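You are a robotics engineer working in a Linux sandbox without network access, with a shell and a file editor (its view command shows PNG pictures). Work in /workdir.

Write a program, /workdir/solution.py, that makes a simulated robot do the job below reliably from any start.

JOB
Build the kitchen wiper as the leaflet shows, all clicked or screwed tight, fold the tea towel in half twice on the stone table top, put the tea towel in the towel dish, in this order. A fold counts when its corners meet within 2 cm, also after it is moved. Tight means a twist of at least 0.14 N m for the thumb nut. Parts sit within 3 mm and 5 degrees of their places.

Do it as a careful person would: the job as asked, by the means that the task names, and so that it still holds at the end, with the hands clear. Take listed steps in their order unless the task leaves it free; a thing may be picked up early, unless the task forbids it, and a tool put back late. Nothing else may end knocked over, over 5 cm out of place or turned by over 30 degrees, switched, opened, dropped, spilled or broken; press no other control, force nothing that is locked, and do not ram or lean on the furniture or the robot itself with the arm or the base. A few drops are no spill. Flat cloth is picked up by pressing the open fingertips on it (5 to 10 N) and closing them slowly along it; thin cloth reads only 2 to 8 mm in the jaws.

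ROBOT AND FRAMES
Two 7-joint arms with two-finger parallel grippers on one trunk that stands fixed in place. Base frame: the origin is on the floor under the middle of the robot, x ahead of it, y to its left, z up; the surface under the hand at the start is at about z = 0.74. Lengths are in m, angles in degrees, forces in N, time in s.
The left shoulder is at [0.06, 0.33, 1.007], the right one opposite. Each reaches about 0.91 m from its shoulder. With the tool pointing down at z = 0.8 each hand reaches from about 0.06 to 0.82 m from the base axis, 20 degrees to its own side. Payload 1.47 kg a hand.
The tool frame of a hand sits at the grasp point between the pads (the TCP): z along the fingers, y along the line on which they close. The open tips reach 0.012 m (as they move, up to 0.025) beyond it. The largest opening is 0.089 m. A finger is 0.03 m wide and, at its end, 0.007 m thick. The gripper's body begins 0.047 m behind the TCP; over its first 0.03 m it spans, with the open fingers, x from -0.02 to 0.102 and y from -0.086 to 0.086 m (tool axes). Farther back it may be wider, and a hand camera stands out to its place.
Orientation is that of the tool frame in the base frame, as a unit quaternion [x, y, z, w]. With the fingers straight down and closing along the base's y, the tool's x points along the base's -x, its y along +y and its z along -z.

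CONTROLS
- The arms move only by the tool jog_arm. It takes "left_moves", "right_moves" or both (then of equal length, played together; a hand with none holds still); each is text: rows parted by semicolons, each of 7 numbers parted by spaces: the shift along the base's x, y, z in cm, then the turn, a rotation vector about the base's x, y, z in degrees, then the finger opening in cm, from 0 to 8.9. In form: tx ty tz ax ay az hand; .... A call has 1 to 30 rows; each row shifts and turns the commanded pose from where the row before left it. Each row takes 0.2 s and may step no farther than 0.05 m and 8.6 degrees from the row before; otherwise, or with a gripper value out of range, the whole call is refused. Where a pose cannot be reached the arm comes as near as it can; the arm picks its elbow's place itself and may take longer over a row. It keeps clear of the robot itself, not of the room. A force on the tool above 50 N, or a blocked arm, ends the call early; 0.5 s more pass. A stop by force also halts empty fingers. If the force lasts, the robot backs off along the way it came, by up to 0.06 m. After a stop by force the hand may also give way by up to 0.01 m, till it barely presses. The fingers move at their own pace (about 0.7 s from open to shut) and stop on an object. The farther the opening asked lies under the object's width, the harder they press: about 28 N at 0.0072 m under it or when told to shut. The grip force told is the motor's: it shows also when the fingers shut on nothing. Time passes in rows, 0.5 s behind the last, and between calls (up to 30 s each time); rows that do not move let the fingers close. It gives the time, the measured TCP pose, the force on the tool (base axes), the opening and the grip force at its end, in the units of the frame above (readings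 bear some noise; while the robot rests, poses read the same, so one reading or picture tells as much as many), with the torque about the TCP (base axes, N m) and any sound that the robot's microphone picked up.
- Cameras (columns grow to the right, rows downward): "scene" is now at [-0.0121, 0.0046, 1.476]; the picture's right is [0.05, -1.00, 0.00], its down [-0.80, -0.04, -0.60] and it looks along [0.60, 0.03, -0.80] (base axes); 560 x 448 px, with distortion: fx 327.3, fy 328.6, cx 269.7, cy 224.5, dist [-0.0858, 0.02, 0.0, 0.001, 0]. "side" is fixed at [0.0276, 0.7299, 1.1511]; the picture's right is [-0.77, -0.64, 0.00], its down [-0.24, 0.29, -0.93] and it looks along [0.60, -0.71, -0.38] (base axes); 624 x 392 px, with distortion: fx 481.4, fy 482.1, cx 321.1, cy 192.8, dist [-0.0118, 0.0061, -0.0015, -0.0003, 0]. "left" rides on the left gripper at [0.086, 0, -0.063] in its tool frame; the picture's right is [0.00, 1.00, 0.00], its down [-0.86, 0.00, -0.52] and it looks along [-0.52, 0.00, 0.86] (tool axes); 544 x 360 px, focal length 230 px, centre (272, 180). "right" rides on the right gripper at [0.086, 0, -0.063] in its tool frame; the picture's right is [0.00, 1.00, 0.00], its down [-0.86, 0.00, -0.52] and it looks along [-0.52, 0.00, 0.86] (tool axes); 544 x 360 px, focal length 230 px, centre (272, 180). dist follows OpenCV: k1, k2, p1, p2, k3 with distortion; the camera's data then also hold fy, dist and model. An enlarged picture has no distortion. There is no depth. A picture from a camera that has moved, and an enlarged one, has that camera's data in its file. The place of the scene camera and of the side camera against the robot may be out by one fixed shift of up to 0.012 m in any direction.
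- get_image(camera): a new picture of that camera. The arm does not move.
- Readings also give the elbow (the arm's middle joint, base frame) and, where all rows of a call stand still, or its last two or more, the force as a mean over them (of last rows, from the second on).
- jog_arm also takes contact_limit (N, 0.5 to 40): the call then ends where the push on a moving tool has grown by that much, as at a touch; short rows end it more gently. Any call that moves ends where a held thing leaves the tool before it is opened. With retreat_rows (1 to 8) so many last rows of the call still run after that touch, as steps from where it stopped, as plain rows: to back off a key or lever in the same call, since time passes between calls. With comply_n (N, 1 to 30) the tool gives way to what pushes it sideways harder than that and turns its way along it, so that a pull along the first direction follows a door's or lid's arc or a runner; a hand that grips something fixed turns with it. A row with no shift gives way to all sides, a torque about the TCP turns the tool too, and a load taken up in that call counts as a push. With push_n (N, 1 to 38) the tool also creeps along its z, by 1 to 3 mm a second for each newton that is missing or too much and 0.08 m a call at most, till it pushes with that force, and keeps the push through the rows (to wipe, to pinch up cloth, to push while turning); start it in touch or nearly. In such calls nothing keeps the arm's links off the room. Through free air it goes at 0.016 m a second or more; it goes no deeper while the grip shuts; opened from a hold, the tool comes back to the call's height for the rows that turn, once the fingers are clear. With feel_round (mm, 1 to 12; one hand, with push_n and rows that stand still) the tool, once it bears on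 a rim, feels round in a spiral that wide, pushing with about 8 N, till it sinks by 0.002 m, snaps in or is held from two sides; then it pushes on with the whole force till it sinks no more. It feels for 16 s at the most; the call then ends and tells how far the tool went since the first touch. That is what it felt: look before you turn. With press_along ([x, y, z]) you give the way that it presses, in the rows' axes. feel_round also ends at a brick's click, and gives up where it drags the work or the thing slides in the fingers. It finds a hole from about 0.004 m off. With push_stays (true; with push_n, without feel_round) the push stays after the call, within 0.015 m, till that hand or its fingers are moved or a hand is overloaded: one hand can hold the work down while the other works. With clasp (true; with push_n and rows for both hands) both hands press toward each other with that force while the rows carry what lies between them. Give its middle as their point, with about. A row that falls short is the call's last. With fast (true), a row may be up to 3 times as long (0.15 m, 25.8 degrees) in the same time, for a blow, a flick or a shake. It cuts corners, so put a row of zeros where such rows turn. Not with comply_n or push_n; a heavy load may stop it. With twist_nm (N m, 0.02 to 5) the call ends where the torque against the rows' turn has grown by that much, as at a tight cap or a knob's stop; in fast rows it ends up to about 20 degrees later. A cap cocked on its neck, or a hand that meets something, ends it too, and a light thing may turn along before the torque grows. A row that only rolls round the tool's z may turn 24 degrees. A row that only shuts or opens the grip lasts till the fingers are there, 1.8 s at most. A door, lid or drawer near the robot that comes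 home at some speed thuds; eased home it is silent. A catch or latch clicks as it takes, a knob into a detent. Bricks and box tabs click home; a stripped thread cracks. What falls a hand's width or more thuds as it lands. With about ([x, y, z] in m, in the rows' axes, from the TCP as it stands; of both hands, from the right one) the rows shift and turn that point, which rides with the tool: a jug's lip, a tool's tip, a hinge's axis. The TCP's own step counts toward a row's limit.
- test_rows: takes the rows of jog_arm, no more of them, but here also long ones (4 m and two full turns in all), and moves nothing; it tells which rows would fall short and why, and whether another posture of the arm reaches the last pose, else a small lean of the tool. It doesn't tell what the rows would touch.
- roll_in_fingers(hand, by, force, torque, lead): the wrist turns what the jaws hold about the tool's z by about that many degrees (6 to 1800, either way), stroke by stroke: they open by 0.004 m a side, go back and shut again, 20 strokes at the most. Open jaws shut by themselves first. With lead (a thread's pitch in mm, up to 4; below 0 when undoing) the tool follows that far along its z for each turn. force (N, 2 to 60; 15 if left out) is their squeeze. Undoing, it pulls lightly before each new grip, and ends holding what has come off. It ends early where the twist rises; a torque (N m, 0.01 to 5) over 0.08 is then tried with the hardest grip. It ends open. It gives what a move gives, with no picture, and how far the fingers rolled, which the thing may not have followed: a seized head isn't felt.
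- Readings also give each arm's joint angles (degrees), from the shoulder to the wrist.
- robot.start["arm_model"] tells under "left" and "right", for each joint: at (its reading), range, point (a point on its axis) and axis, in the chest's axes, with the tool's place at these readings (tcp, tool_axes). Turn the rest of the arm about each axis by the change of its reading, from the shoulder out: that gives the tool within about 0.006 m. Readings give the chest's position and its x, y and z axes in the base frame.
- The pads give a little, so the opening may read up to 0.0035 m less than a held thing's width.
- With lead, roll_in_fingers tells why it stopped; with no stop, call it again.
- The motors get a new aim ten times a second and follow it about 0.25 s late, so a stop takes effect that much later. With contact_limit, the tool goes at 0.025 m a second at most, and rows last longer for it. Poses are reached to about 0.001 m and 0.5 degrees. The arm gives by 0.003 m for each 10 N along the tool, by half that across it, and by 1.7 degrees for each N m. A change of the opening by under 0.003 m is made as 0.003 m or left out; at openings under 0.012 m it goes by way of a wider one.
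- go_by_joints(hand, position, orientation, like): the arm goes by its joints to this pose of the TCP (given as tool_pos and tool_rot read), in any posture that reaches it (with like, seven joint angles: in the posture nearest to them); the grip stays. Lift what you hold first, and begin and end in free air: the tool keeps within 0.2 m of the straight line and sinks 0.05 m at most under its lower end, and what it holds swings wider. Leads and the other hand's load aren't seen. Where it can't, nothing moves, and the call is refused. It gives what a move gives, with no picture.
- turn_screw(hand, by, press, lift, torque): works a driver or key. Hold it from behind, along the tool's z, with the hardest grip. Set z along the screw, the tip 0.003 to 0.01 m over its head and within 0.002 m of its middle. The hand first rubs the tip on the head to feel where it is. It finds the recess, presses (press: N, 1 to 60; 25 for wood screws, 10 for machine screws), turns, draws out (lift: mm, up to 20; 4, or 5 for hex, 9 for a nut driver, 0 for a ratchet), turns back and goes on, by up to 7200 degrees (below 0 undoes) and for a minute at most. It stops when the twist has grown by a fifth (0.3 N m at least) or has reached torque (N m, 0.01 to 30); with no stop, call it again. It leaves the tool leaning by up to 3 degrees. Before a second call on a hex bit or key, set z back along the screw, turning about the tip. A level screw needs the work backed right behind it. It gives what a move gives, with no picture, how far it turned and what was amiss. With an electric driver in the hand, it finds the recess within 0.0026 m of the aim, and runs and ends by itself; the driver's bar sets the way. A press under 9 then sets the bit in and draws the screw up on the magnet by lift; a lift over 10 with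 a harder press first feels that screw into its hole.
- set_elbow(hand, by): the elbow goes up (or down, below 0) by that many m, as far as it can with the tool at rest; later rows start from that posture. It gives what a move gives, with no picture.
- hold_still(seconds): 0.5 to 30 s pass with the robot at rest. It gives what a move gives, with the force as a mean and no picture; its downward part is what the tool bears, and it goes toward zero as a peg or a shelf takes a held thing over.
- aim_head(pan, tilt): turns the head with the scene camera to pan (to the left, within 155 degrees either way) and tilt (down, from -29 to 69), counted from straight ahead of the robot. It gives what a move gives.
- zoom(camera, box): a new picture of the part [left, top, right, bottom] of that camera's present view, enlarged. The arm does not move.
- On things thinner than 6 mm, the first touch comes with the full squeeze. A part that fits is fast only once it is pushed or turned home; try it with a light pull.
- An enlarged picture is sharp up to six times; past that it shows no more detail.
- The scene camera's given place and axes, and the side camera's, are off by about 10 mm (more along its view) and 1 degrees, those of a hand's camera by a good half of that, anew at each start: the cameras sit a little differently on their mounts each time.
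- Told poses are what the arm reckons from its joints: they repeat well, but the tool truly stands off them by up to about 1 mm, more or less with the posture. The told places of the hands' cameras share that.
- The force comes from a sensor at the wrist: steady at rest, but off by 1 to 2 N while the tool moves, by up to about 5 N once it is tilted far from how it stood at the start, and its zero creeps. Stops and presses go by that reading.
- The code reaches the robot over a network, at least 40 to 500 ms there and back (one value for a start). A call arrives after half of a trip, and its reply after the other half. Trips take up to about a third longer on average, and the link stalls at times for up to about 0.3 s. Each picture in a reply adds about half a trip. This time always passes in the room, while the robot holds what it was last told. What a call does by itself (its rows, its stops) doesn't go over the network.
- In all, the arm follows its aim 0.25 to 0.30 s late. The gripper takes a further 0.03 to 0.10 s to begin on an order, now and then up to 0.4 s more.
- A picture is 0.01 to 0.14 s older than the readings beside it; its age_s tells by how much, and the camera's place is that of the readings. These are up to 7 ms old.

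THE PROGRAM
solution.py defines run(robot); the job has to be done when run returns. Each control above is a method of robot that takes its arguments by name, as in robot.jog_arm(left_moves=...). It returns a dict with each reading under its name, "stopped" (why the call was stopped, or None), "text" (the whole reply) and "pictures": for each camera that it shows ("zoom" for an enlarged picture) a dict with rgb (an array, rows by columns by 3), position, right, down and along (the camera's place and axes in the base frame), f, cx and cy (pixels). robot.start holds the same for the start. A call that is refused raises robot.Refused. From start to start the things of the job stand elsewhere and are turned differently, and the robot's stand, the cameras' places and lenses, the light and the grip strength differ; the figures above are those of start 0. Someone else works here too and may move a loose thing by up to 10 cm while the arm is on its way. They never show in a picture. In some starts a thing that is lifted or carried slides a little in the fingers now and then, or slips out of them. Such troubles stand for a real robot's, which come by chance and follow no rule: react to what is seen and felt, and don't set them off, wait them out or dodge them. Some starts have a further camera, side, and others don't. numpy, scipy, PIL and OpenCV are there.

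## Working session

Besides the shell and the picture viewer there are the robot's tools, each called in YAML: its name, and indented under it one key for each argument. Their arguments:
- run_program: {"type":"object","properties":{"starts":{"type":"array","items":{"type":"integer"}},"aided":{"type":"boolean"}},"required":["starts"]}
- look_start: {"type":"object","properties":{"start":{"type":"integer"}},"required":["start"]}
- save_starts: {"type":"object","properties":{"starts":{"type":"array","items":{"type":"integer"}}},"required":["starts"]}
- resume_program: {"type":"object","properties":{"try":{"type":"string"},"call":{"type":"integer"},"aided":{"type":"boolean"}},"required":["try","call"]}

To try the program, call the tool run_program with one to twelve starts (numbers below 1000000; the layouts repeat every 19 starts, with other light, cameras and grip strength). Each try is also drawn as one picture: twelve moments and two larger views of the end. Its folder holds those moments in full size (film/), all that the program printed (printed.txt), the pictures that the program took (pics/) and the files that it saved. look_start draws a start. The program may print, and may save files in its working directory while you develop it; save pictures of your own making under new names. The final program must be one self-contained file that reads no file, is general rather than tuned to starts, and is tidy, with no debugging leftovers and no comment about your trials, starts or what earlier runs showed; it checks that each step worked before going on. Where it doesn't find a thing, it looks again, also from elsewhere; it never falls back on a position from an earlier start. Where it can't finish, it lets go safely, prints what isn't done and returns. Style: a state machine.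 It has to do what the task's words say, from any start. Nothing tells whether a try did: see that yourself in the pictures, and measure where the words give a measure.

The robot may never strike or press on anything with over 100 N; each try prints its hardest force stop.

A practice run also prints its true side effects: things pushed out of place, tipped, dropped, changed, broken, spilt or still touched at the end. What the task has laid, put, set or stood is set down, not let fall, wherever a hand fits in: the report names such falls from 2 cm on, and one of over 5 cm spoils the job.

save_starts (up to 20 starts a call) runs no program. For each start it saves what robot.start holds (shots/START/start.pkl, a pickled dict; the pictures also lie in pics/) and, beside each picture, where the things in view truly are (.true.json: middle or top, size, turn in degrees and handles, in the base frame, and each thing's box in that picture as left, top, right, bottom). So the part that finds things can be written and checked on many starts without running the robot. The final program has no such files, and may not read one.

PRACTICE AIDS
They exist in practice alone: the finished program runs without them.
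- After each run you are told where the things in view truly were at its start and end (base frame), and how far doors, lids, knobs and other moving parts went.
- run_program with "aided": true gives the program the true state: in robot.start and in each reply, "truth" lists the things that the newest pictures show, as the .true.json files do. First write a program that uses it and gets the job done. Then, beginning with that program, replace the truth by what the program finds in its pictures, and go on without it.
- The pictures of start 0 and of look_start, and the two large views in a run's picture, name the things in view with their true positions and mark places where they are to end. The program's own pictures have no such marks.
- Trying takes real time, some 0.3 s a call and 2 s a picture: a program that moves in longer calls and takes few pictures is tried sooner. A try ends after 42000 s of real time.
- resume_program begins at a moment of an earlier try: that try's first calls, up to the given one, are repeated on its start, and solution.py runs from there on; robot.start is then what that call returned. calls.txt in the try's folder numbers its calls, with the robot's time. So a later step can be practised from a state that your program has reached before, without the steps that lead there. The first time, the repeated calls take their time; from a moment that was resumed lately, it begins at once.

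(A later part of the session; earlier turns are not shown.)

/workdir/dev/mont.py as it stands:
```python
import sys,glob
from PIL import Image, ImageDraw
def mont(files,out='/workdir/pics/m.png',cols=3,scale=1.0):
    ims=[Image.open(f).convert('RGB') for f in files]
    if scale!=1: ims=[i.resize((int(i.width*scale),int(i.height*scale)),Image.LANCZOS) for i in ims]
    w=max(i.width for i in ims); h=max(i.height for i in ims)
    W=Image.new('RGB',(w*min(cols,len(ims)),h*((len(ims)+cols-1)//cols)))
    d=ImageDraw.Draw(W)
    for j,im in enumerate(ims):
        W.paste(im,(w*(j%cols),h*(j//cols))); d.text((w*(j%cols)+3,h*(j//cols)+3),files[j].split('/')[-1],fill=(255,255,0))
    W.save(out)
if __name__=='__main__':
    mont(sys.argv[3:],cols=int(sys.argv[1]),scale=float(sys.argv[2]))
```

```bash
cd /workdir/dev && ls && wc -l p*.py x*.py && cat res.sh mk.sh && ./res.sh 050_start6
```

```text
g1.pkl
g2.pkl
geo.pkl
geo1.py
geo2.py
geo3.py
geo4.py
kin.py
lg.sh
lib.py
mk.sh
mont.py
p0_head.py
p1_motion.py
p2_vision.py
p3_parts.py
p4_bench.py
p5_hands.py
p6_wiper.py
p70_cloth.py
p71_towel.py
p72_fold.py
p8_survey.py
p9_job.py
res.sh
sub.py
t_a.py
t_b.py
t_c.py
t_cl.py
t_d.py
t_det.py
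t_dish.py
t_e.py
t_env.py
t_f.py
t_g.py
t_h.py
t_h2.py
t_i.py
t_j.py
t_k.py
t_lay.py
t_site.py
t_tw0.py
t_tw1.py
x1.py
x2.py
x3.py
x4.py
x5.py
x6.py
x7.py
x8.py
x_base.py
xdev.py
xe.py
xh.py
xj.py
xo.py
xt.py
   100 p0_head.py
   244 p1_motion.py
   248 p2_vision.py
   410 p3_parts.py
   209 p4_bench.py
   235 p5_hands.py
   331 p6_wiper.py
   137 p70_cloth.py
   324 p71_towel.py
   223 p72_fold.py
    86 p8_survey.py
   189 p9_job.py
    25 x1.py
    22 x2.py
    35 x3.py
    13 x4.py
    22 x5.py
    35 x6.py
    19 x7.py
    16 x8.py
    40 x_base.py
    52 xdev.py
    11 xe.py
    11 xh.py
    58 xj.py
     1 xo.py
   182 xt.py
  3278 total
#!/bin/bash
# res.sh run : short log + montage
cd /workdir/runs/$1; awk '/STATE (find_dish|look_at_towel)/{f=1} f' log.txt | grep -v -e '^[0-9]* zoom' -e get_image -e CHECKPOINT | grep -e '^[A-Z ]' -e '^dish' -e reach -e "left the" -e short | cut -c1-${2:-200}; grep CHECKPOINT log.txt | awk '/towel|dish/{printf "%s ",$2}'; echo; tail -3 printed.txt | cut -c1-200; cd /workdir/dev; python3 mont.py ${3:-4} ${4:-0.9} ../runs/$1/s[0-9]*.png
#!/bin/bash
# mk.sh files... ; CK=path embeds a checkpoint
cd /workdir/dev; cat p[0-9]*.py "$@" > ../solution.py
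if [ $# -gt 0 ]; then if [ -n "$CK" ]; then echo "CK='$(base64 -w0 /workdir/runs/$CK)'" >> ../solution.py; else echo "CK=None" >> ../solution.py; fi; fi
python3 -m py_compile ../solution.py
STATE look_at_towel 12 
RESULT seen [ 0.515 -0.155] open 0.40/0.41 merits [0.72, 0.91] edges 1 true [78, 189, 231, 184, 276, 201] top 49
STATE spread_towel 12 
  hover 0.02
STATE look_at_towel 12 
RESULT seen [ 0.53  -0.036] open 0.57/0.59 merits [0.9, 0.8] edges 1 true [75, 250, 268, 227, 282, 280] top 43
STATE spread_towel 12 
  lay [ 0.619 -0.12   0.747] -5 85 tried 4
  hover 0.067
  uneven 0.1 [1.2375 0.6035 1.1929]
  uneven 0.3 [ 0.8527 -1.1596  0.9165]
  span 0.2156 0.2082
STATE look_at_towel 12 
478 493 539 
DONE
```

```bash
cd /workdir/dev && cat p70_cloth.py p71_towel.py
```

```text
# ---------------------------------------------------------------- seeing the tea towel

TOWEL_WIDTH, TOWEL_LENGTH = 0.253, 0.358
CLOTH_Z = TABLE_Z + MM


def left_of(direction):
    return np.cross(UP, direction)


def fitted_line(points):
    """A point and the direction of the line along most of the points, and how far they stray from it."""
    x, y, *middle = cv2.fitLine((points[:, :2] / MM).astype(np.float32), cv2.DIST_HUBER, 0.7, 0.01, 0.01)[:, 0]
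    point, direction = at_height(np.array(middle) * MM, CLOTH_Z), np.array([x, y, 0.0])
    direction *= np.sign(direction @ (points[-1] - points[0]))
    return point, direction, np.sqrt(np.mean(((points - point) @ left_of(direction)) ** 2))


def crossing(point, direction, other_point, other_direction):
    normal = left_of(other_direction)
    return point + direction * ((other_point - point) @ normal) / (direction @ normal)


@dataclass(eq=False)
class Corner:
    """A corner of the towel and the directions in which the short and the long edge leave it.

    `index` is its place on the outline, and `way` is 1 if the short edge follows it there, else -1.
    """

    pos: np.ndarray
    short: np.ndarray
    long: np.ndarray
    index: int
    way: int
    merit: float


@dataclass
class Edge:
    """An edge of the towel that runs along the outline from one free corner to the next."""

    ends: tuple
    is_short: bool
    seen_length: float

    @property
    def length(self):
        return TOWEL_WIDTH if self.is_short else TOWEL_LENGTH

    @property
    def depth(self):
        """How far the towel reaches back from this edge."""
        return TOWEL_WIDTH + TOWEL_LENGTH - self.length

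    @property
    def middle(self):
        return (self.ends[0].pos + self.ends[1].pos) / 2

    @property
    def chord(self):
        return self.ends[1].pos - self.ends[0].pos


class Cloth:
    """The towel as seen from above: its outline, a point each mm and anticlockwise, and its free corners."""

    def __init__(self, plan, mask):
        self.plan, self.mask = plan, mask
        self.points = plan.points(mask)
        self.middle, self.area = self.points.mean(axis=0), len(self.points) * plan.step ** 2
        contour = cv2.findContours(mask.astype(np.uint8), cv2.RETR_EXTERNAL, cv2.CHAIN_APPROX_NONE)[0][0][:, 0]
        outline = ndimage.gaussian_filter1d(np.array([plan.point(*pixel) for pixel in contour]), 1.2, 0, mode="wrap")
        if np.cross(outline, np.roll(outline, -1, axis=0))[:, 2].sum() < 0:
            outline = outline[::-1]
        marks = np.cumsum(np.linalg.norm(outline - np.roll(outline, 1, axis=0), axis=1))
        self.outline = np.stack([np.interp(np.arange(0, marks[-1], MM), marks, axis, period=marks[-1])
                                 for axis in outline.T], axis=1)
        self.green = plan.mask("green") & mask
        self.stripes = ndimage.binary_erosion(mask, iterations=2) & ~self.green
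        self.corners = self.find_corners()
        self.edges = self.find_edges()

    @property
    def lies_open(self):
        return self.area / (TOWEL_WIDTH * TOWEL_LENGTH)

    def along(self, index, first, last):
        """The outline from so many mm after a place on it to so many; below 0 is before it."""
        steps = np.arange(first, last, 1 if last > first else -1)
        return self.outline[(index + steps) % len(self.outline)]

    def find_corners(self):
        before, after = (np.roll(self.outline, shift, axis=0) - self.outline for shift in (18, -18))
        angles = np.degrees(np.arctan2(np.cross(after, before)[:, 2], (after * before).sum(axis=1))) % 360
        sharpest = (angles < 128) & (angles == ndimage.minimum_filter1d(angles, 41, mode="wrap"))
        corners = [max((self.corner_at(index, way) for way in (1, -1)), key=lambda corner: corner.merit)
                   for index in np.flatnonzero(sharpest)]
        return [corner for corner in corners if corner.merit > 0.3]

    def corner_at(self, index, way):
        """A real corner is square and green, and has a stripe a little way from its short edge."""
        short_point, short, short_stray = fitted_line(self.along(index, 6 * way, 42 * way))
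        long_point, long, long_stray = fitted_line(self.along(index, -6 * way, -42 * way))
        skew = abs(short @ long)
        pos = crossing(short_point, short, long_point, long) if skew < 0.8 else self.outline[index]
        grid = pos + np.arange(6, 40)[:, None, None] * MM * short + np.arange(4, 52)[:, None] * MM * long
        green = self.plan.sample(self.green, grid[:, :18]).mean()
        stripe = self.plan.sample(self.stripes, grid[:, 22:]).mean(axis=0).max()
        merit = green ** 2 * stripe * math.exp(-(skew / 0.65) ** 2 - (short_stray ** 2 + long_stray ** 2) / 0.003 ** 2)
        return Corner(pos, short, long, index, way, merit)

    def find_edges(self):
        edges = []
        for first, second in zip(self.corners, self.corners[1:] + self.corners[:1]):
            way = np.vstack([first.pos, self.along(first.index, 20, (second.index - first.index) % len(self.outline) - 10)[::20], second.pos])
            edge = Edge((first, second), first.way == 1, np.linalg.norm(np.diff(way, axis=0), axis=1).sum())
            if first.way != second.way and 0.6 < edge.seen_length / edge.length < 1.15:
                edges.append(edge)
        return edges

    def border(self, point, direction):
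        """Where the way from a point on the towel leaves it."""
        way = point + np.arange(0, 0.4, MM / 2)[:, None] * direction
        return way[np.argmin(self.plan.sample(self.mask, way))]

    def box(self, side):
        """The corners of the four straight lines round a folded towel, anticlockwise from the ends of one side."""
        middle, _, angle = cv2.minAreaRect((self.outline[:, :2] / MM).astype(np.float32))
        lines = []
        for turn in (-90, 0, 90, 180):
            outwards = heading(side + wrap(angle - side, 90) + turn)
            out, along = ((self.outline - at_height(middle, 0) * MM) @ axis for axis in (outwards, left_of(outwards)))
            lines.append(fitted_line(self.outline[(out > 0) & (abs(along) < 0.75 * abs(along).max())])[:2])
        return np.array([crossing(*line, *next_line) for line, next_line in zip(lines, lines[1:] + lines[:1])])


# ---------------------------------------------------------------- handling cloth

NO_LEAN = np.zeros(3)
ARM_GAP = 0.135
PINCH_OPENING, PINCH_FORCE = 0.035, 8
DRAG, LANDING, UNROLL = 0.045, 0.007, 0.042


def fingertips(opening):
    """The corners of the fingers' ends, in the tool frame."""
    half = opening / 2 / MM + 7
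    return block((-15, 15), (-half, half), (tip_length(opening) / MM,))


def tip_of(tool, opening=0.0):
    """The middle of the fingertips, at the height of their lowest edge."""
    tips = tool.world(fingertips(opening))
    return at_height(tips.mean(axis=0), tips[:, 2].min())


def tip_frame(tip, yaw, lean=NO_LEAN, opening=0.0):
    tool = tool_frame(np.zeros(3), yaw, lean)
    return tool.shifted(tip - tip_of(tool, opening))


def reaching(arm, tip, yaw, lean=NO_LEAN):
    """The pose with shut fingertips at a point, leant outwards as far as the arm needs it; else None."""
    for extra in range(0, 50, 3):
        pose = tip_frame(tip, yaw, lean + lean_towards(arm.azimuth(tip), extra))
        if can_take(arm, pose):
            return pose
        if arm.spare_reach(pose) == -1:
            break
    return None


def arms_gap(stage):
    """The distance between the two arms' middle lines when they have these poses."""
    balls = [arm.balls(pose) for arm, pose in stage.items()]
    return spatial.distance.cdist(*balls).min() if len(balls) == 2 else np.inf


@dataclass
class Pinch:
    """Where and how a hand gathers a ridge of cloth; the ridge runs along `yaw`."""

    arm: Arm
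    tip: np.ndarray
    yaw: float
    pitch: float
    opening: float

    @property
    def pose(self):
        return tip_frame(self.tip, self.yaw, lean_towards(self.yaw, self.pitch), self.opening)

    @property
    def cost(self):
        return abs(self.pitch) / 10 + abs(self.arm.roll(self.pose) - 180) / 90


@dataclass
class Hold:
    """One hand or two on an edge or a crease of the towel.

    A stage of its way is (x, y, z, line, span, tilt): the middle between the fingertips, the bearing
    from the first hand to the second, their distance, and the fingers' lean to the left of that line.
    """

    pinches: list
    line: float
    span: float
    drop: float
    crosswise: bool = False

    @property
    def arms(self):
        return [pinch.arm for pinch in self.pinches]

    @property
    def start(self):
        tips = [pinch.tip for pinch in self.pinches]
        return np.array([*np.mean(tips, axis=0) + 0.03 * UP, self.line, min(distance(tips[0], tips[-1]), self.span), 0.0])

    def poses(self, stage):
        """The hands' poses at a stage, or None if one of them is out of reach."""
        line, span, tilt = stage[3:]
        splay = np.clip((0.16 - span) / 0.003, 0, 20) * (len(self.pinches) - 1)
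        poses = {}
        for pinch, side in zip(self.pinches, (-1, 1)):
            yaw = line + 90 * self.crosswise + 180 * round((pinch.yaw - self.line - 90 * self.crosswise) / 180)
            poses[pinch.arm] = reaching(pinch.arm, stage[:3] + side * span / 2 * heading(line), yaw,
                                        lean_towards(line + 90, tilt) + lean_towards(line, -side * splay))
        return poses if all(poses.values()) else None

    def way(self, *stages):
        """The poses at short steps through the stages."""
        yield self.poses(stages[0])
        for start, end in zip(stages, stages[1:]):
            count = math.ceil(max(np.linalg.norm((end - start)[:3]) / 0.06, *abs(end - start)[[3, 5]] / 15, 1))
            yield from map(self.poses, np.linspace(start, end, count + 1)[1:])


@dataclass
class Lay:
    """A way to lay hanging cloth down: the hands move along `course` and finish at `end`."""

    hold: Hold
    end: np.ndarray
    course: float
    line: float
    tilt: float = 0.0
    unrolls: bool = False

    def stages(self, span):
        """From hanging free to landed; a last step back lays the flap beyond the fingers out ahead."""
        hold, ahead = self.hold, heading(self.course)
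        hanging = self.end - (hold.drop + DRAG) * ahead + (hold.drop + 0.015) * UP
        steps = [(hanging, 0), ((hanging + self.end) / 2, 0)]
        steps += [(self.end + 0.01 * (ahead + UP), 0), (self.end - 0.003 * UP, 0)] if self.unrolls else [(self.end, self.tilt)]
        return [np.array([*middle, self.line, span, tilt * np.sign(wrap(self.line - self.course))]) for middle, tilt in steps]

    def lands_upright(self):
        poses = self.hold.poses(self.stages(self.hold.span)[-1])
        return all(pose.tilt < 0.5 and can_take(arm, pose.shifted(UNROLL * heading(self.course)))
                   for arm, pose in poses.items())

    @property
    def lift(self):
        start = self.hold.start
        hanging = self.stages(start[4])[0]
        return [start, np.array([*at_height(start, min(hanging[2], start[2] + 0.15)), *start[3:]]), hanging]

    def footprint(self, width):
        """Points on the place where the cloth will lie."""
        along, across = np.meshgrid(np.linspace(-self.hold.drop, 0.03 + UNROLL * self.unrolls, 16),
                                    np.linspace(-width / 2, width / 2, 16))
        return Frame.level(self.end, self.course).world(np.c_[along.ravel(), across.ravel(), 0 * along.ravel()])


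class ClothHands:
    """Pinches, slides, hangs and lays down cloth."""

    def __init__(self, hands):
        self.hands, self.bench, self.body = hands, hands.bench, hands.body
        self.cloth = None
        self.obstacles = None

    def is_free(self, stage, opening=0.0):
        """Whether the hands keep clear of each other and of the things on the table."""
        return bool(stage) and arms_gap(stage) > ARM_GAP and all(
            hand_gaps(pose, opening, self.obstacles).min() > 0.008 for pose in stage.values())

    def is_passable(self, way):
        before = None
        for stage in way:
            if not self.is_free(stage) or (before and any(
                    abs(arm.roll(stage[arm]) - arm.roll(before[arm])) > 90 for arm in stage)):
                return False
            before = stage
        return True

    def pinches(self, arm, tip, ridge, pitches=(0, 7, -7, 14, -14), opening=PINCH_OPENING):
        """The ways in which a hand can pinch at a place, with its camera to either side."""
        found = []
        for turn, sign in ((0, 1), (180, -1)):
            ways = (Pinch(arm, at_height(tip, CLOTH_Z), ridge + turn, sign * pitch, opening) for pitch in pitches)
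            found += itertools.islice((way for way in ways if can_take(arm, way.pose.raised(HOVER))
                                       and self.is_free({arm: way.pose}, opening)), 1)
        return sorted(found, key=lambda pinch: pinch.cost)

    def pairs(self, tips, ridges):
        """The ways in which the two hands can pinch at two places, best first."""
        pairs = [pair for arms in (self.body.arms, self.body.arms[::-1])
                 for pair in itertools.product(*map(self.pinches, arms, tips, ridges))
                 if arms_gap({pair[0].arm: self.aside(*pair), pair[1].arm: pair[1].pose}) > ARM_GAP]
        return sorted(pairs, key=lambda pair: sum(pinch.cost - 10 * pinch.tip[1] * pinch.arm.shoulder[1] for pinch in pair))

    @staticmethod
    def aside(pinch, other):
        """The pose in which a hand that has pinched leaves room for the other one."""
        tilt = np.clip((0.24 - distance(pinch.tip, other.tip)) / 0.003, 0, 30)
        lean = lean_towards(pinch.yaw, pinch.pitch) + lean_towards(bearing(other.tip - pinch.tip), tilt)
        return reaching(pinch.arm, pinch.tip + 0.008 * UP, pinch.yaw, lean) or pinch.pose.raised(0.008)

    def hover(self, arm, pose, opening, alone):
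        """Bring a hand over the towel, and make sure that the towel still lies as it was seen."""
        self.hands.go(arm, pose.raised(HOVER), opening, alone)
        place = at_height(tip_of(pose, opening), CLOTH_Z)
        plan = Plan(self.hands.eyes[arm].look([place], 0.09), place - 0.08, place + 0.08, CLOTH_Z, 2 * MM,
                    self.bench.blinds + self.bench.dish.solids)
        cloth = self.cloth
        points, green = plan.points(plan.seen), plan.mask("green")[plan.seen]
        inside = cloth.plan.sample(ndimage.binary_erosion(cloth.green, iterations=4), points)
        outside = ~cloth.plan.sample(ndimage.binary_dilation(cloth.mask, iterations=6), points)
        mismatch = np.mean((inside & ~green) | (outside & green))
        log("  hover", round(mismatch, 3))
        if mismatch > 0.12:
            raise Lost("the towel has been moved")

    def touch_down(self, arm, pose, force):
        if arm.lower(pose.raised(-0.005), force) > 0.017:
            raise Lost("the fingers met something on their way to the towel")

    def pinch(self, pinch, force=PINCH_FORCE):
        """Press both fingertips evenly on the cloth and shut them along it."""
        arm = pinch.arm
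        arm.reach(pinch.pose.raised(0.015))
        arm.stay(2)
        idle_force, idle_torque = arm.force, arm.torque
        self.touch_down(arm, pinch.pose, 3)
        arm.push(force)
        for _ in range(4):
            tip, load = tip_of(arm.aim, pinch.opening), arm.force - idle_force
            torque = arm.torque - idle_torque - np.cross(tip - arm.aim.pos, load)
            uneven = torque @ heading(pinch.yaw) / max(load[2], 1) / (pinch.opening / 2 + 0.0035)
            log("  uneven", round(uneven, 2), (tip - pinch.tip) * 1000)
            if abs(uneven) < 0.45:
                break
            turn = turn_by(0.7 * np.clip(uneven, -1, 1) * heading(pinch.yaw))
            arm.move(Frame(tip + turn @ (arm.aim.pos - tip), turn @ arm.aim.axes), push_n=force)
            arm.stay(2, push_n=force)
        arm.shut_slowly(force)
        arm.back_off(0.006)
        self.check_grip([arm], "did not pinch up the towel")

    def take(self, hold):
        """Make the pinches of a hold, one hand after the other."""
        first, *others = hold.pinches
        self.hover(first.arm, first.pose, first.opening, alone=True)
        self.pinch(first)
        for second in others:
            first.arm.move(self.aside(first, second), step=0.01)
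            self.hands.go(second.arm, second.pose.raised(HOVER), second.opening, alone=False)
            self.pinch(second)

    @staticmethod
    def check_grip(arms, failure="lost the towel"):
        for arm in arms:
            if not arm.holds_something:
                raise Lost(f"the {arm.side} hand {failure}")

    def follow(self, hold, stages, step):
        way = [stage for stage in hold.way(*stages) if stage]
        stopped = self.body.move_together(way, step)["stopped"]
        self.check_grip(hold.arms)
        if stopped or not all([arm.has_arrived() for arm in hold.arms]):
            raise Setback("the towel did not get where it was carried")

    def stretch(self, hold, stage):
        """Draw the hands apart until the cloth between them is taut; returns their distance."""
        near, taut = stage.copy(), stage.copy()
        near[4], taut[4] = max(stage[4], hold.span - 0.01), hold.span + 0.008
        self.follow(hold, [near], 0.01)
        self.body.move_together([hold.poses(taut) or hold.poses(near)], 0.001, contact_limit=1.5)
        self.check_grip(hold.arms)
        span = distance(*(tip_of(arm.pose) for arm in hold.arms))
        log("  span", round(span, 4), round(hold.span, 4))
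        return span

    def hang_and_lay(self, lay):
        hold = lay.hold
        self.follow(hold, lay.lift, 0.025)
        span = self.stretch(hold, lay.lift[-1]) if len(hold.pinches) == 2 else 0.0
        shot(self.body, "hang")
        self.follow(hold, lay.stages(span), 0.012)
        shot(self.body, "laid")

    def unroll(self, lay):
        """Undo the pinches: press on the cloth, and open the fingers while they draw it on."""
        arms = lay.hold.arms
        for arm in arms:
            arm.lower(arm.aim.raised(-0.008), 2)
        self.body.play({arm: [arm.aim] * 2 for arm in arms}, push_n=5)
        shares = np.linspace(0, 1, 9)[1:]
        openings = list(np.interp(shares, (0.125, 1), (0.013, PINCH_OPENING + 0.006)))
        moves = {f"{arm.side}_moves": arm.rows([arm.aim.shifted(share * UNROLL * heading(lay.course)) for share in shares], openings)
                 for arm in arms}
        self.body.call("jog_arm", push_n=5, **moves)
        for arm in arms:
            arm.aim, arm.opening = arm.pose, openings[-1]
        shot(self.body, "unrolled")
        for arm in arms:
            arm.back_off(0.04)

    def release(self, arms):
        """Open the fingers a little and draw them off the cloth along their length."""
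        for arm in arms:
            arm.opening = arm.width + 0.012
        self.body.play({arm: [arm.aim] for arm in arms})
        for back, up in ((0.035, 0.0), (0.0, 0.03)):
            self.body.move_together([{arm: arm.aim.shifted(up * UP - back * arm.aim.axes[:, 2]) for arm in arms}], 0.01)

    def presses(self, arm, start, end):
        """The poses with which shut fingers can slide cloth from one place to another, best first."""
        found = []
        for roll, tilt in itertools.product((180, 120, 240), (0, 15, 30)):
            yaw, lean = arm.azimuth(start) + roll, lean_towards(arm.azimuth(start), tilt)
            poses = [tip_frame(at_height(point, CLOTH_Z), yaw, lean) for point in (start, end)]
            if all(can_take(arm, pose.raised(HOVER)) and self.is_free({arm: pose}) for pose in poses):
                found.append((tilt + abs(roll - 180) / 10, arm, *poses))
        return found

    def slide(self, *strokes):
        """Slide places on the towel over the table, each from a start to an end, a hand for each."""
        ways = [way for arms in (self.body.arms, self.body.arms[::-1])
                for way in itertools.product(*(self.presses(arm, *stroke) for arm, stroke in zip(arms, strokes)))
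                if arms_gap({arm: pose for _, arm, pose, _ in way}) > ARM_GAP + 0.02]
        if not ways:
            return False
        way = min(ways, key=lambda way: sum(cost + 50 * distance(pose.pos, arm.shoulder) for cost, arm, pose, _ in way))
        for index, (_, arm, start, _) in enumerate(way):
            self.hover(arm, start, 0.0, alone=index == 0)
        for _, arm, start, _ in way:
            arm.reach(start.raised(0.015))
            self.touch_down(arm, start, 2)
        self.body.play({arm: [arm.aim] * 2 for _, arm, _, _ in way}, push_n=4)
        self.body.move_together([{arm: arm.aim.shifted(end.pos - start.pos) for _, arm, start, end in way}],
                                0.004 if len(way) == 2 else 0.01, push_n=4)
        for _, arm, _, _ in way:
            arm.back_off(0.04)
        return True
```

```bash
cd /workdir/dev && cat p72_fold.py p9_job.py
```

```text
# ---------------------------------------------------------------- folding the tea towel

CORNER_INSET, FLAP = 0.02, 0.03
RIDGE_OPENING, RIDGE_PITCH, TUFT = 0.05, 12, 0.028


class Folder:
    """Knows how the towel is spread, folded and put away."""

    def __init__(self, hands):
        self.hands, self.bench, self.body = hands, hands.bench, hands.body
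        self.fingers = ClothHands(hands)
        self.arm = hands.body.right
        self.place = None
        self.folds, self.crease = 0, None
        self.smoothings = 0

    @property
    def cloth(self):
        return self.fingers.cloth

    def views_of(self, place):
        """Pictures of a place from two sides, each taken from as near as the right hand gets."""
        views = []
        for offset in (-0.12, 0.06):
            over = at_height(place, 1.06) + offset * heading(90)
            beyond = max(0.0, distance(over, self.arm.shoulder) - 0.6)
            azimuth = self.arm.azimuth(over)
            lean = lean_towards(azimuth, min(30.0, beyond / 0.006))
            lookout = tool_frame(over - beyond * heading(azimuth), max(90.0, azimuth + 50), lean)
            self.hands.go(self.arm, lookout, WIDE_OPEN)
            views += self.hands.eyes[self.arm].look_round()
        return views

    def cloth_in(self, views, place, blinds, z=CLOTH_Z):
        """The towel, if the views show all of it."""
        low, high = np.maximum(place[:2] - 0.4, (self.bench.front - 0.1, -1)), place[:2] + 0.4
        plan = functools.reduce(Plan.take_in, [Plan(view, low, high, z, MM, blinds) for view in views])
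        patches = blobs(towel_mask(plan) & plan.seen, 0.005 / MM ** 2)
        return Cloth(plan, max(patches, key=np.sum)) if patches else None

    def look(self):
        """Find the towel where it was left, or else anywhere on the table."""
        bench = self.bench
        middle = bench.front + 0.2
        places = [bench.towel.mean(axis=0) if self.place is None else self.place,
                  *(np.array([middle, y, TABLE_Z]) for y in (0.0, -0.35, 0.2))]
        for place in places:
            for _ in range(2):
                cloth = self.cloth_in(self.views_of(place), place, bench.blinds + bench.dish.solids)
                if cloth and distance(cloth.middle, place) < 0.12:
                    self.fingers.cloth, self.place = cloth, cloth.middle
                    self.fingers.obstacles = bench.obstacles(towel=False)
                    seen(self.body, cloth)
                    return
                if cloth is None:
                    break
                place = cloth.middle
        raise Lost("the tea towel was not found")

    def find_dish(self):
        self.bench.dish = find_dish(self.views_of(self.bench.dish.middle), self.bench.blinds)

    def best_lay(self, holds, width, cost, courses, overhang=0.0, **style):
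        """The cheapest way to lay the towel on a free place that one of the holds can go."""
        bench = self.bench
        things = spatial.cKDTree(thinned(bench.obstacles(sheet=False, towel=False))[:, :2])
        ends = np.stack(np.meshgrid(bench.front + np.arange(0.03, 0.5, 0.015), np.arange(-0.3, 0.3, 0.03),
                                    TABLE_Z + LANDING), axis=-1).reshape(-1, 3)
        lays = []
        for hold, turn in itertools.product(holds, range(-180, 180, 15)):
            for course in courses(hold):
                options = [Lay(hold, end, course + turn, hold.line + turn, **style) for end in ends]
                prints = options[0].footprint(width) + (ends - ends[0])[:, None]
                ahead, across, _ = np.moveaxis(bench.leaflet.foot.local(prints), -1, 0)
                free = ((prints[..., 0] > bench.front - overhang) & (prints[..., 1] < bench.left_end)
                        & ((ahead < -0.035) | (abs(across) > LEAFLET_WIDTH / 2 + 0.035))).all(axis=1)
                costs = cost(prints, course + turn) + abs(turn) / 180 + sum(pinch.cost for pinch in hold.pinches) / 3
                lays += [(costs[index], options[index], prints[index]) for index in np.flatnonzero(free)]
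        tried = 0
        for _, lay, footprint in sorted(lays, key=lambda option: option[0]):
            if things.query(footprint[:, :2])[0].min() < 0.035:
                continue
            stages = lay.stages(lay.hold.span)
            if (self.fingers.is_passable(lay.hold.way(stages[-1])) and (lay.lands_upright() or not lay.unrolls)
                    and all(self.fingers.is_passable(lay.hold.way(*part)) for part in (stages, lay.lift))):
                log("  lay", lay.end, round(lay.course), round(lay.line), "tried", tried)
                self.place = footprint.mean(axis=0)
                return lay
            tried += 1
            if tried > 600:
                break
        return None

    def middle_cost(self, prints, best_course, course):
        """How far each footprint is from where both hands reach it well, and from the best course."""
        middles = prints.mean(axis=1)
        farthest = np.maximum(prints[..., 0].max(axis=1) - 0.68, 0)
        nearest = np.maximum(max(0.33, self.bench.front + 0.03) - prints[..., 0].min(axis=1), 0)
        return abs(middles[:, 1]) / 0.15 + farthest / 0.06 + nearest / 0.04 + abs(wrap(course - best_course)) / 30

    def spread(self, edge):
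        """Hang the towel from the ends of an edge and lay it down flat; returns whether the hands can."""
        tips, ridges = [], []
        for corner in edge.ends:
            along, inwards = (corner.short, corner.long) if edge.is_short else (corner.long, corner.short)
            tips.append(corner.pos + CORNER_INSET * along + FLAP * inwards)
            ridges.append(bearing(along))
        span = min(edge.seen_length, edge.length) - 2 * CORNER_INSET
        holds = [Hold(list(pair), bearing(tips[1] - tips[0]), span, edge.depth - FLAP - PINCH_OPENING / 2)
                 for pair in self.fingers.pairs(tips, ridges)[:2]]
        lay = self.best_lay(holds, edge.length, lambda prints, course: self.middle_cost(prints, 0, course),
                            lambda hold: [hold.line - 90], overhang=0.05, unrolls=True)
        if lay:
            self.fingers.take(lay.hold)
            self.fingers.hang_and_lay(lay)
            self.fingers.unroll(lay)
        return bool(lay)

    def draw_nearer(self, edge):
        """Slide an edge by its leading corner to where both hands reach it."""
        shift = at_height((min(edge.middle[0], 0.64, self.bench.front + 0.3), 0.0), CLOTH_Z) - edge.middle
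        corner = max(edge.ends, key=lambda corner: corner.pos @ shift)
        start = corner.pos + CORNER_INSET * (corner.short + corner.long)
        slack = (edge.length - np.linalg.norm(edge.chord)) * unit(corner.pos - edge.middle)
        for share in (1, 0.7, 0.4):
            if self.fingers.slide((start, start + share * (shift + slack / 2))):
                self.place = self.place + share * shift / 2
                return True
        return False

    def shake_out(self):
        """Lift the towel by one corner, or by its farthest point, and lay it down anew."""
        cloth = self.cloth
        farthest = cloth.outline[np.argmax(np.linalg.norm(cloth.outline - cloth.middle, axis=1))]
        points = [corner.pos + 0.024 * (corner.short + corner.long) for corner in cloth.corners]
        for point in points + [farthest + 0.03 * unit(cloth.middle - farthest), cloth.middle]:
            ridge = bearing(point - cloth.middle)
            holds = [Hold([pinch], ridge + 90, 0.0, 0.4, crosswise=True)
                     for arm in self.body.arms for pinch in self.fingers.pinches(arm, point, ridge)]
            lay = self.best_lay(holds, 0.18, lambda prints, course: self.middle_cost(prints, course, course),
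                                lambda hold: [hold.line - 90])
            if lay:
                self.fingers.take(lay.hold)
                self.fingers.hang_and_lay(lay)
                return self.fingers.release(lay.hold.arms)
        raise Setback("no hand can get at the tea towel")

    def slack_lines(self):
        """The edges and diagonals of the spread towel that fall short of their length, worst first."""
        corners, diagonal = self.cloth.corners, math.hypot(TOWEL_WIDTH, TOWEL_LENGTH)
        lines = [(edge.ends, edge.length, 0.003 if edge.is_short else 0.005) for edge in self.cloth.edges]
        lines += [(corners[first::2], diagonal, 0.009) for first in (0, 1)]
        slacks = [((length - distance(ends[0].pos, ends[1].pos)) / allowed, ends, length) for ends, length, allowed in lines]
        log("  slack", [round(1000 * (length - distance(ends[0].pos, ends[1].pos)), 1) for ends, length, _ in lines])
        return [line[1:] for line in sorted(slacks, key=lambda line: -line[0]) if line[0] > 1 + self.smoothings / 3]

    def smooth(self, ends, length):
        """Slide two corners apart until the cloth between them is taut; returns whether the hands can."""
        strokes = []
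        for corner, other in (ends, ends[::-1]):
            start = corner.pos + CORNER_INSET * (corner.short + corner.long)
            pull = (length - distance(corner.pos, other.pos)) / 2 + 0.003
            strokes.append((start, start + pull * unit(corner.pos - other.pos)))
        return self.fingers.slide(*strokes)

    def fold_lengthwise(self):
        """Lift the towel by its long middle line and lay it down doubled; returns whether the hands can."""
        edges = [edge for edge in self.cloth.edges if edge.is_short]
        tips = [edge.middle + 0.024 * left_of(unit(edge.chord)) for edge in edges]
        holds = [Hold(list(pair), bearing(tips[1] - tips[0]), TOWEL_LENGTH - 0.048, (TOWEL_WIDTH - PINCH_OPENING) / 2)
                 for pair in self.fingers.pairs(tips, [bearing(edge.chord) + 90 for edge in edges])]
        lay = self.best_lay(holds, TOWEL_LENGTH, lambda prints, course: self.middle_cost(prints, 180, course),
                            lambda hold: [hold.line - 90, hold.line + 90], tilt=45)
        if lay:
            self.fingers.take(lay.hold)
            self.fingers.hang_and_lay(lay)
            self.fingers.release(lay.hold.arms)
            self.folds, self.crease = 1, lay.course
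        return bool(lay)

    def size(self):
        """The folded towel's length along its crease and its depth from it."""
        box = self.cloth.box(self.crease)
        sides = np.linalg.norm(np.roll(box, -1, axis=0) - box, axis=1)
        log("  size", sides * 1000)
        return sides[::2].mean(), sides[1::2].mean()

    def grip_ridge(self, pinch):
        """Put the open fingers round a standing ridge, just off the table, and shut them."""
        arm = pinch.arm
        arm.reach(pinch.pose.raised(0.03), opening=pinch.opening)
        self.fingers.touch_down(arm, pinch.pose, 1)
        arm.move(arm.pose.raised(0.004))
        arm.stay(opening=0.0)
        self.fingers.check_grip([arm], "missed the ridge of the towel")

    def fold_crosswise(self):
        """Gather a ridge across the doubled towel, lift it by that ridge and lay it down."""
        fingers = self.fingers
        _, _, first, second = self.cloth.box(self.crease)
        middle, inwards = (first + second) / 2, left_of(unit(first - second))
        crease = self.cloth.border(middle - 0.06 * inwards, -inwards)
        pinches = fingers.pinches(self.arm, crease + 0.021 * inwards, bearing(inwards), (RIDGE_PITCH,), RIDGE_OPENING)
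        holds = [Hold([replace(pinch, tip=(crease + middle) / 2, pitch=0.0)], pinch.yaw, 0.0, TOWEL_LENGTH / 2 - TUFT)
                 for pinch in pinches]
        lay = self.best_lay(holds, TOWEL_WIDTH / 2, lambda prints, course: self.middle_cost(prints, course, course),
                            lambda hold: [hold.line - 90, hold.line + 90])
        if not lay:
            return False
        pinch = pinches[[hold is lay.hold for hold in holds].index(True)]
        fingers.hover(self.arm, pinch.pose, pinch.opening, alone=True)
        fingers.pinch(pinch, 10)
        self.arm.stay(opening=RIDGE_OPENING)
        self.arm.move(self.arm.aim.raised(0.03))
        shot(self.body, "ridge")
        self.grip_ridge(lay.hold.pinches[0])
        fingers.hang_and_lay(lay)
        fingers.release([self.arm])
        self.folds, self.crease = 2, lay.course
        return True


# ---------------------------------------------------------------- the state machine

State = enum.Enum("State", "SURVEY PLAN SHIFT_PART LAY_PART_DOWN MOVE_WORK TAKE_PART FIT_PART PRESS_PART SCREW_PART CHECK_PART "
                           "RECOVER FIND_ON_WORK SET_WIPER_ASIDE FIND_DISH LOOK_AT_TOWEL SPREAD_TOWEL SMOOTH_TOWEL "
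                           "FOLD_LENGTHWISE FOLD_CROSSWISE STOW_TOWEL DONE GIVE_UP")
MAX_SETBACKS = 6


class Job:
    """Each state is the method of its name; it returns the next state or raises a Setback."""

    def __init__(self, robot):
        self.body, self.bench = Body(robot), Bench()
        self.hands = Hands(self.body, self.bench)
        self.surveyor, self.builder = Surveyor(self.hands), Builder(self.hands)
        self.folder = Folder(self.hands)
        self.state = State.SURVEY
        self.surveyed = False
        self.part = None
        self.setbacks = 0

    def run(self):
        while self.state not in (State.DONE, State.GIVE_UP):
            try:
                self.state = getattr(self, self.state.name.lower())()
            except Setback as setback:
                print(f"Setback in {self.state.name}: {setback}.")
                self.setbacks += 1
                self.state = State.RECOVER if self.setbacks <= MAX_SETBACKS else State.GIVE_UP
        print(self.state.name)

    def survey(self):
        self.surveyor.first_look()
        self.surveyed = True
        return State.PLAN

    def plan(self):
        """Choose what to do next for the current step of the leaflet."""
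        builder, bench = self.builder, self.bench
        if builder.step == len(SEATS):
            return State.SET_WIPER_ASIDE
        if builder.site is None:
            builder.choose_site()
        on_site = builder.work_is_on_site()
        wanted = builder.next_part()
        blocking = [part for part in builder.in_the_way(builder.site)
                    if not (part is wanted and (on_site or part.kind is HANDLE))]
        if blocking:
            self.part = blocking[0]
            return State.SHIFT_PART
        if not on_site:
            return State.MOVE_WORK
        self.part = wanted
        return State.TAKE_PART

    def shift_part(self):
        self.hands.pick(self.part, self.builder.fetching_grasp)
        return State.LAY_PART_DOWN

    def lay_part_down(self):
        self.hands.put_down(self.builder.free_spot(self.hands.load))
        return State.PLAN

    def move_work(self):
        self.builder.move_work()
        return State.PLAN

    def take_part(self):
        self.hands.pick(self.part, self.builder.best_grasp)
        return State.FIT_PART if self.hands.load.fits else State.LAY_PART_DOWN

    def fit_part(self):
        builder, arm = self.builder, self.builder.arm
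        for _ in range(3):
            if builder.insert(builder.bring()):
                break
            arm.back_off(0.02)
        else:
            raise Setback(f"the {self.part.kind.name} does not go on")
        self.bench.parts.remove(self.part)
        if self.part.kind is NUT:
            return State.SCREW_PART
        self.hands.let_go()
        arm.back_off(0.03)
        return State.PRESS_PART if self.part.kind in SNAP_KINDS and not builder.snapped else State.CHECK_PART

    def press_part(self):
        if not self.builder.press_home():
            raise Setback(f"the {self.builder.seat.kind.name} did not snap in")
        return State.CHECK_PART

    def screw_part(self):
        builder = self.builder
        builder.screw_down()
        builder.arm.back_off(0.025)
        excess = builder.feel_top()
        builder.arm.back_off(0.03)
        if abs(excess) > 2 * MM:
            raise Setback("the thumb nut is stuck above its place")
        return State.CHECK_PART

    def check_part(self):
        builder, bench = self.builder, self.bench
        height = builder.height_on_seat()
        if height is None or abs(height) > 3 * MM:
            raise Lost(f"the {builder.seat.kind.name} is not in its place")
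        builder.step += 1
        bench.work.kind = WORK_KINDS[builder.step]
        moved = builder.site is None or distance(bench.work.frame.pos, builder.site.pos) > 0.02
        builder.site = None if moved or builder.step == HANDLE_STEP else bench.work.frame
        self.setbacks = 0
        return State.PLAN

    def set_wiper_aside(self):
        self.builder.set_aside()
        return State.FIND_DISH

    def find_dish(self):
        self.folder.find_dish()
        return State.LOOK_AT_TOWEL

    def look_at_towel(self):
        """Choose what to do next from how the towel lies."""
        folder = self.folder
        folder.look()
        if folder.folds:
            folder.size()
            return State.FOLD_CROSSWISE if folder.folds == 1 else State.STOW_TOWEL
        if len(folder.cloth.edges) == 4 and folder.cloth.lies_open > 0.8:
            return State.SMOOTH_TOWEL
        return State.SPREAD_TOWEL

    def spread_towel(self):
        folder = self.folder
        folder.smoothings = 0
        edges = sorted(folder.cloth.edges, key=lambda edge: -min(corner.merit for corner in edge.ends))
        if not any(map(folder.spread, edges)) and not any(map(folder.draw_nearer, edges)):
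            folder.shake_out()
        return State.LOOK_AT_TOWEL

    def smooth_towel(self):
        folder = self.folder
        if not any(folder.smooth(*line) for line in folder.slack_lines()):
            return State.FOLD_LENGTHWISE
        folder.smoothings += 1
        return State.LOOK_AT_TOWEL

    def fold_lengthwise(self):
        return State.LOOK_AT_TOWEL if self.folder.fold_lengthwise() else State.SPREAD_TOWEL

    def fold_crosswise(self):
        return State.LOOK_AT_TOWEL if self.folder.fold_crosswise() else State.GIVE_UP

    def stow_towel(self):
        return State.DONE

    def recover(self):
        """Empty the hands safely and look at everything again."""
        self.empty_hands()
        if not self.surveyed:
            return State.SURVEY
        self.surveyor.look_again(self.builder.step)
        self.builder.site = None
        return State.FIND_ON_WORK if self.builder.part_is_unaccounted_for() else State.PLAN

    def empty_hands(self):
        hands = self.hands
        try:
            if hands.load and grips(hands.load.arm, hands.load.part.kind):
                hands.put_down(hands.load.part.frame)
        finally:
            hands.load = None
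            for arm in self.body.arms:
                hands.get_clear(arm)

    def find_on_work(self):
        """A part that is no longer on the table may already sit on the work."""
        builder, kind = self.builder, self.builder.seat.kind
        builder.go_to_seat()
        if builder.height_on_seat() is None:
            raise Lost(f"a {kind.name} is missing")
        self.body.sounds.clear()
        return State.SCREW_PART if kind is NUT else State.PRESS_PART if kind in SNAP_KINDS else State.CHECK_PART


def run(robot):
    Job(robot).run()
```

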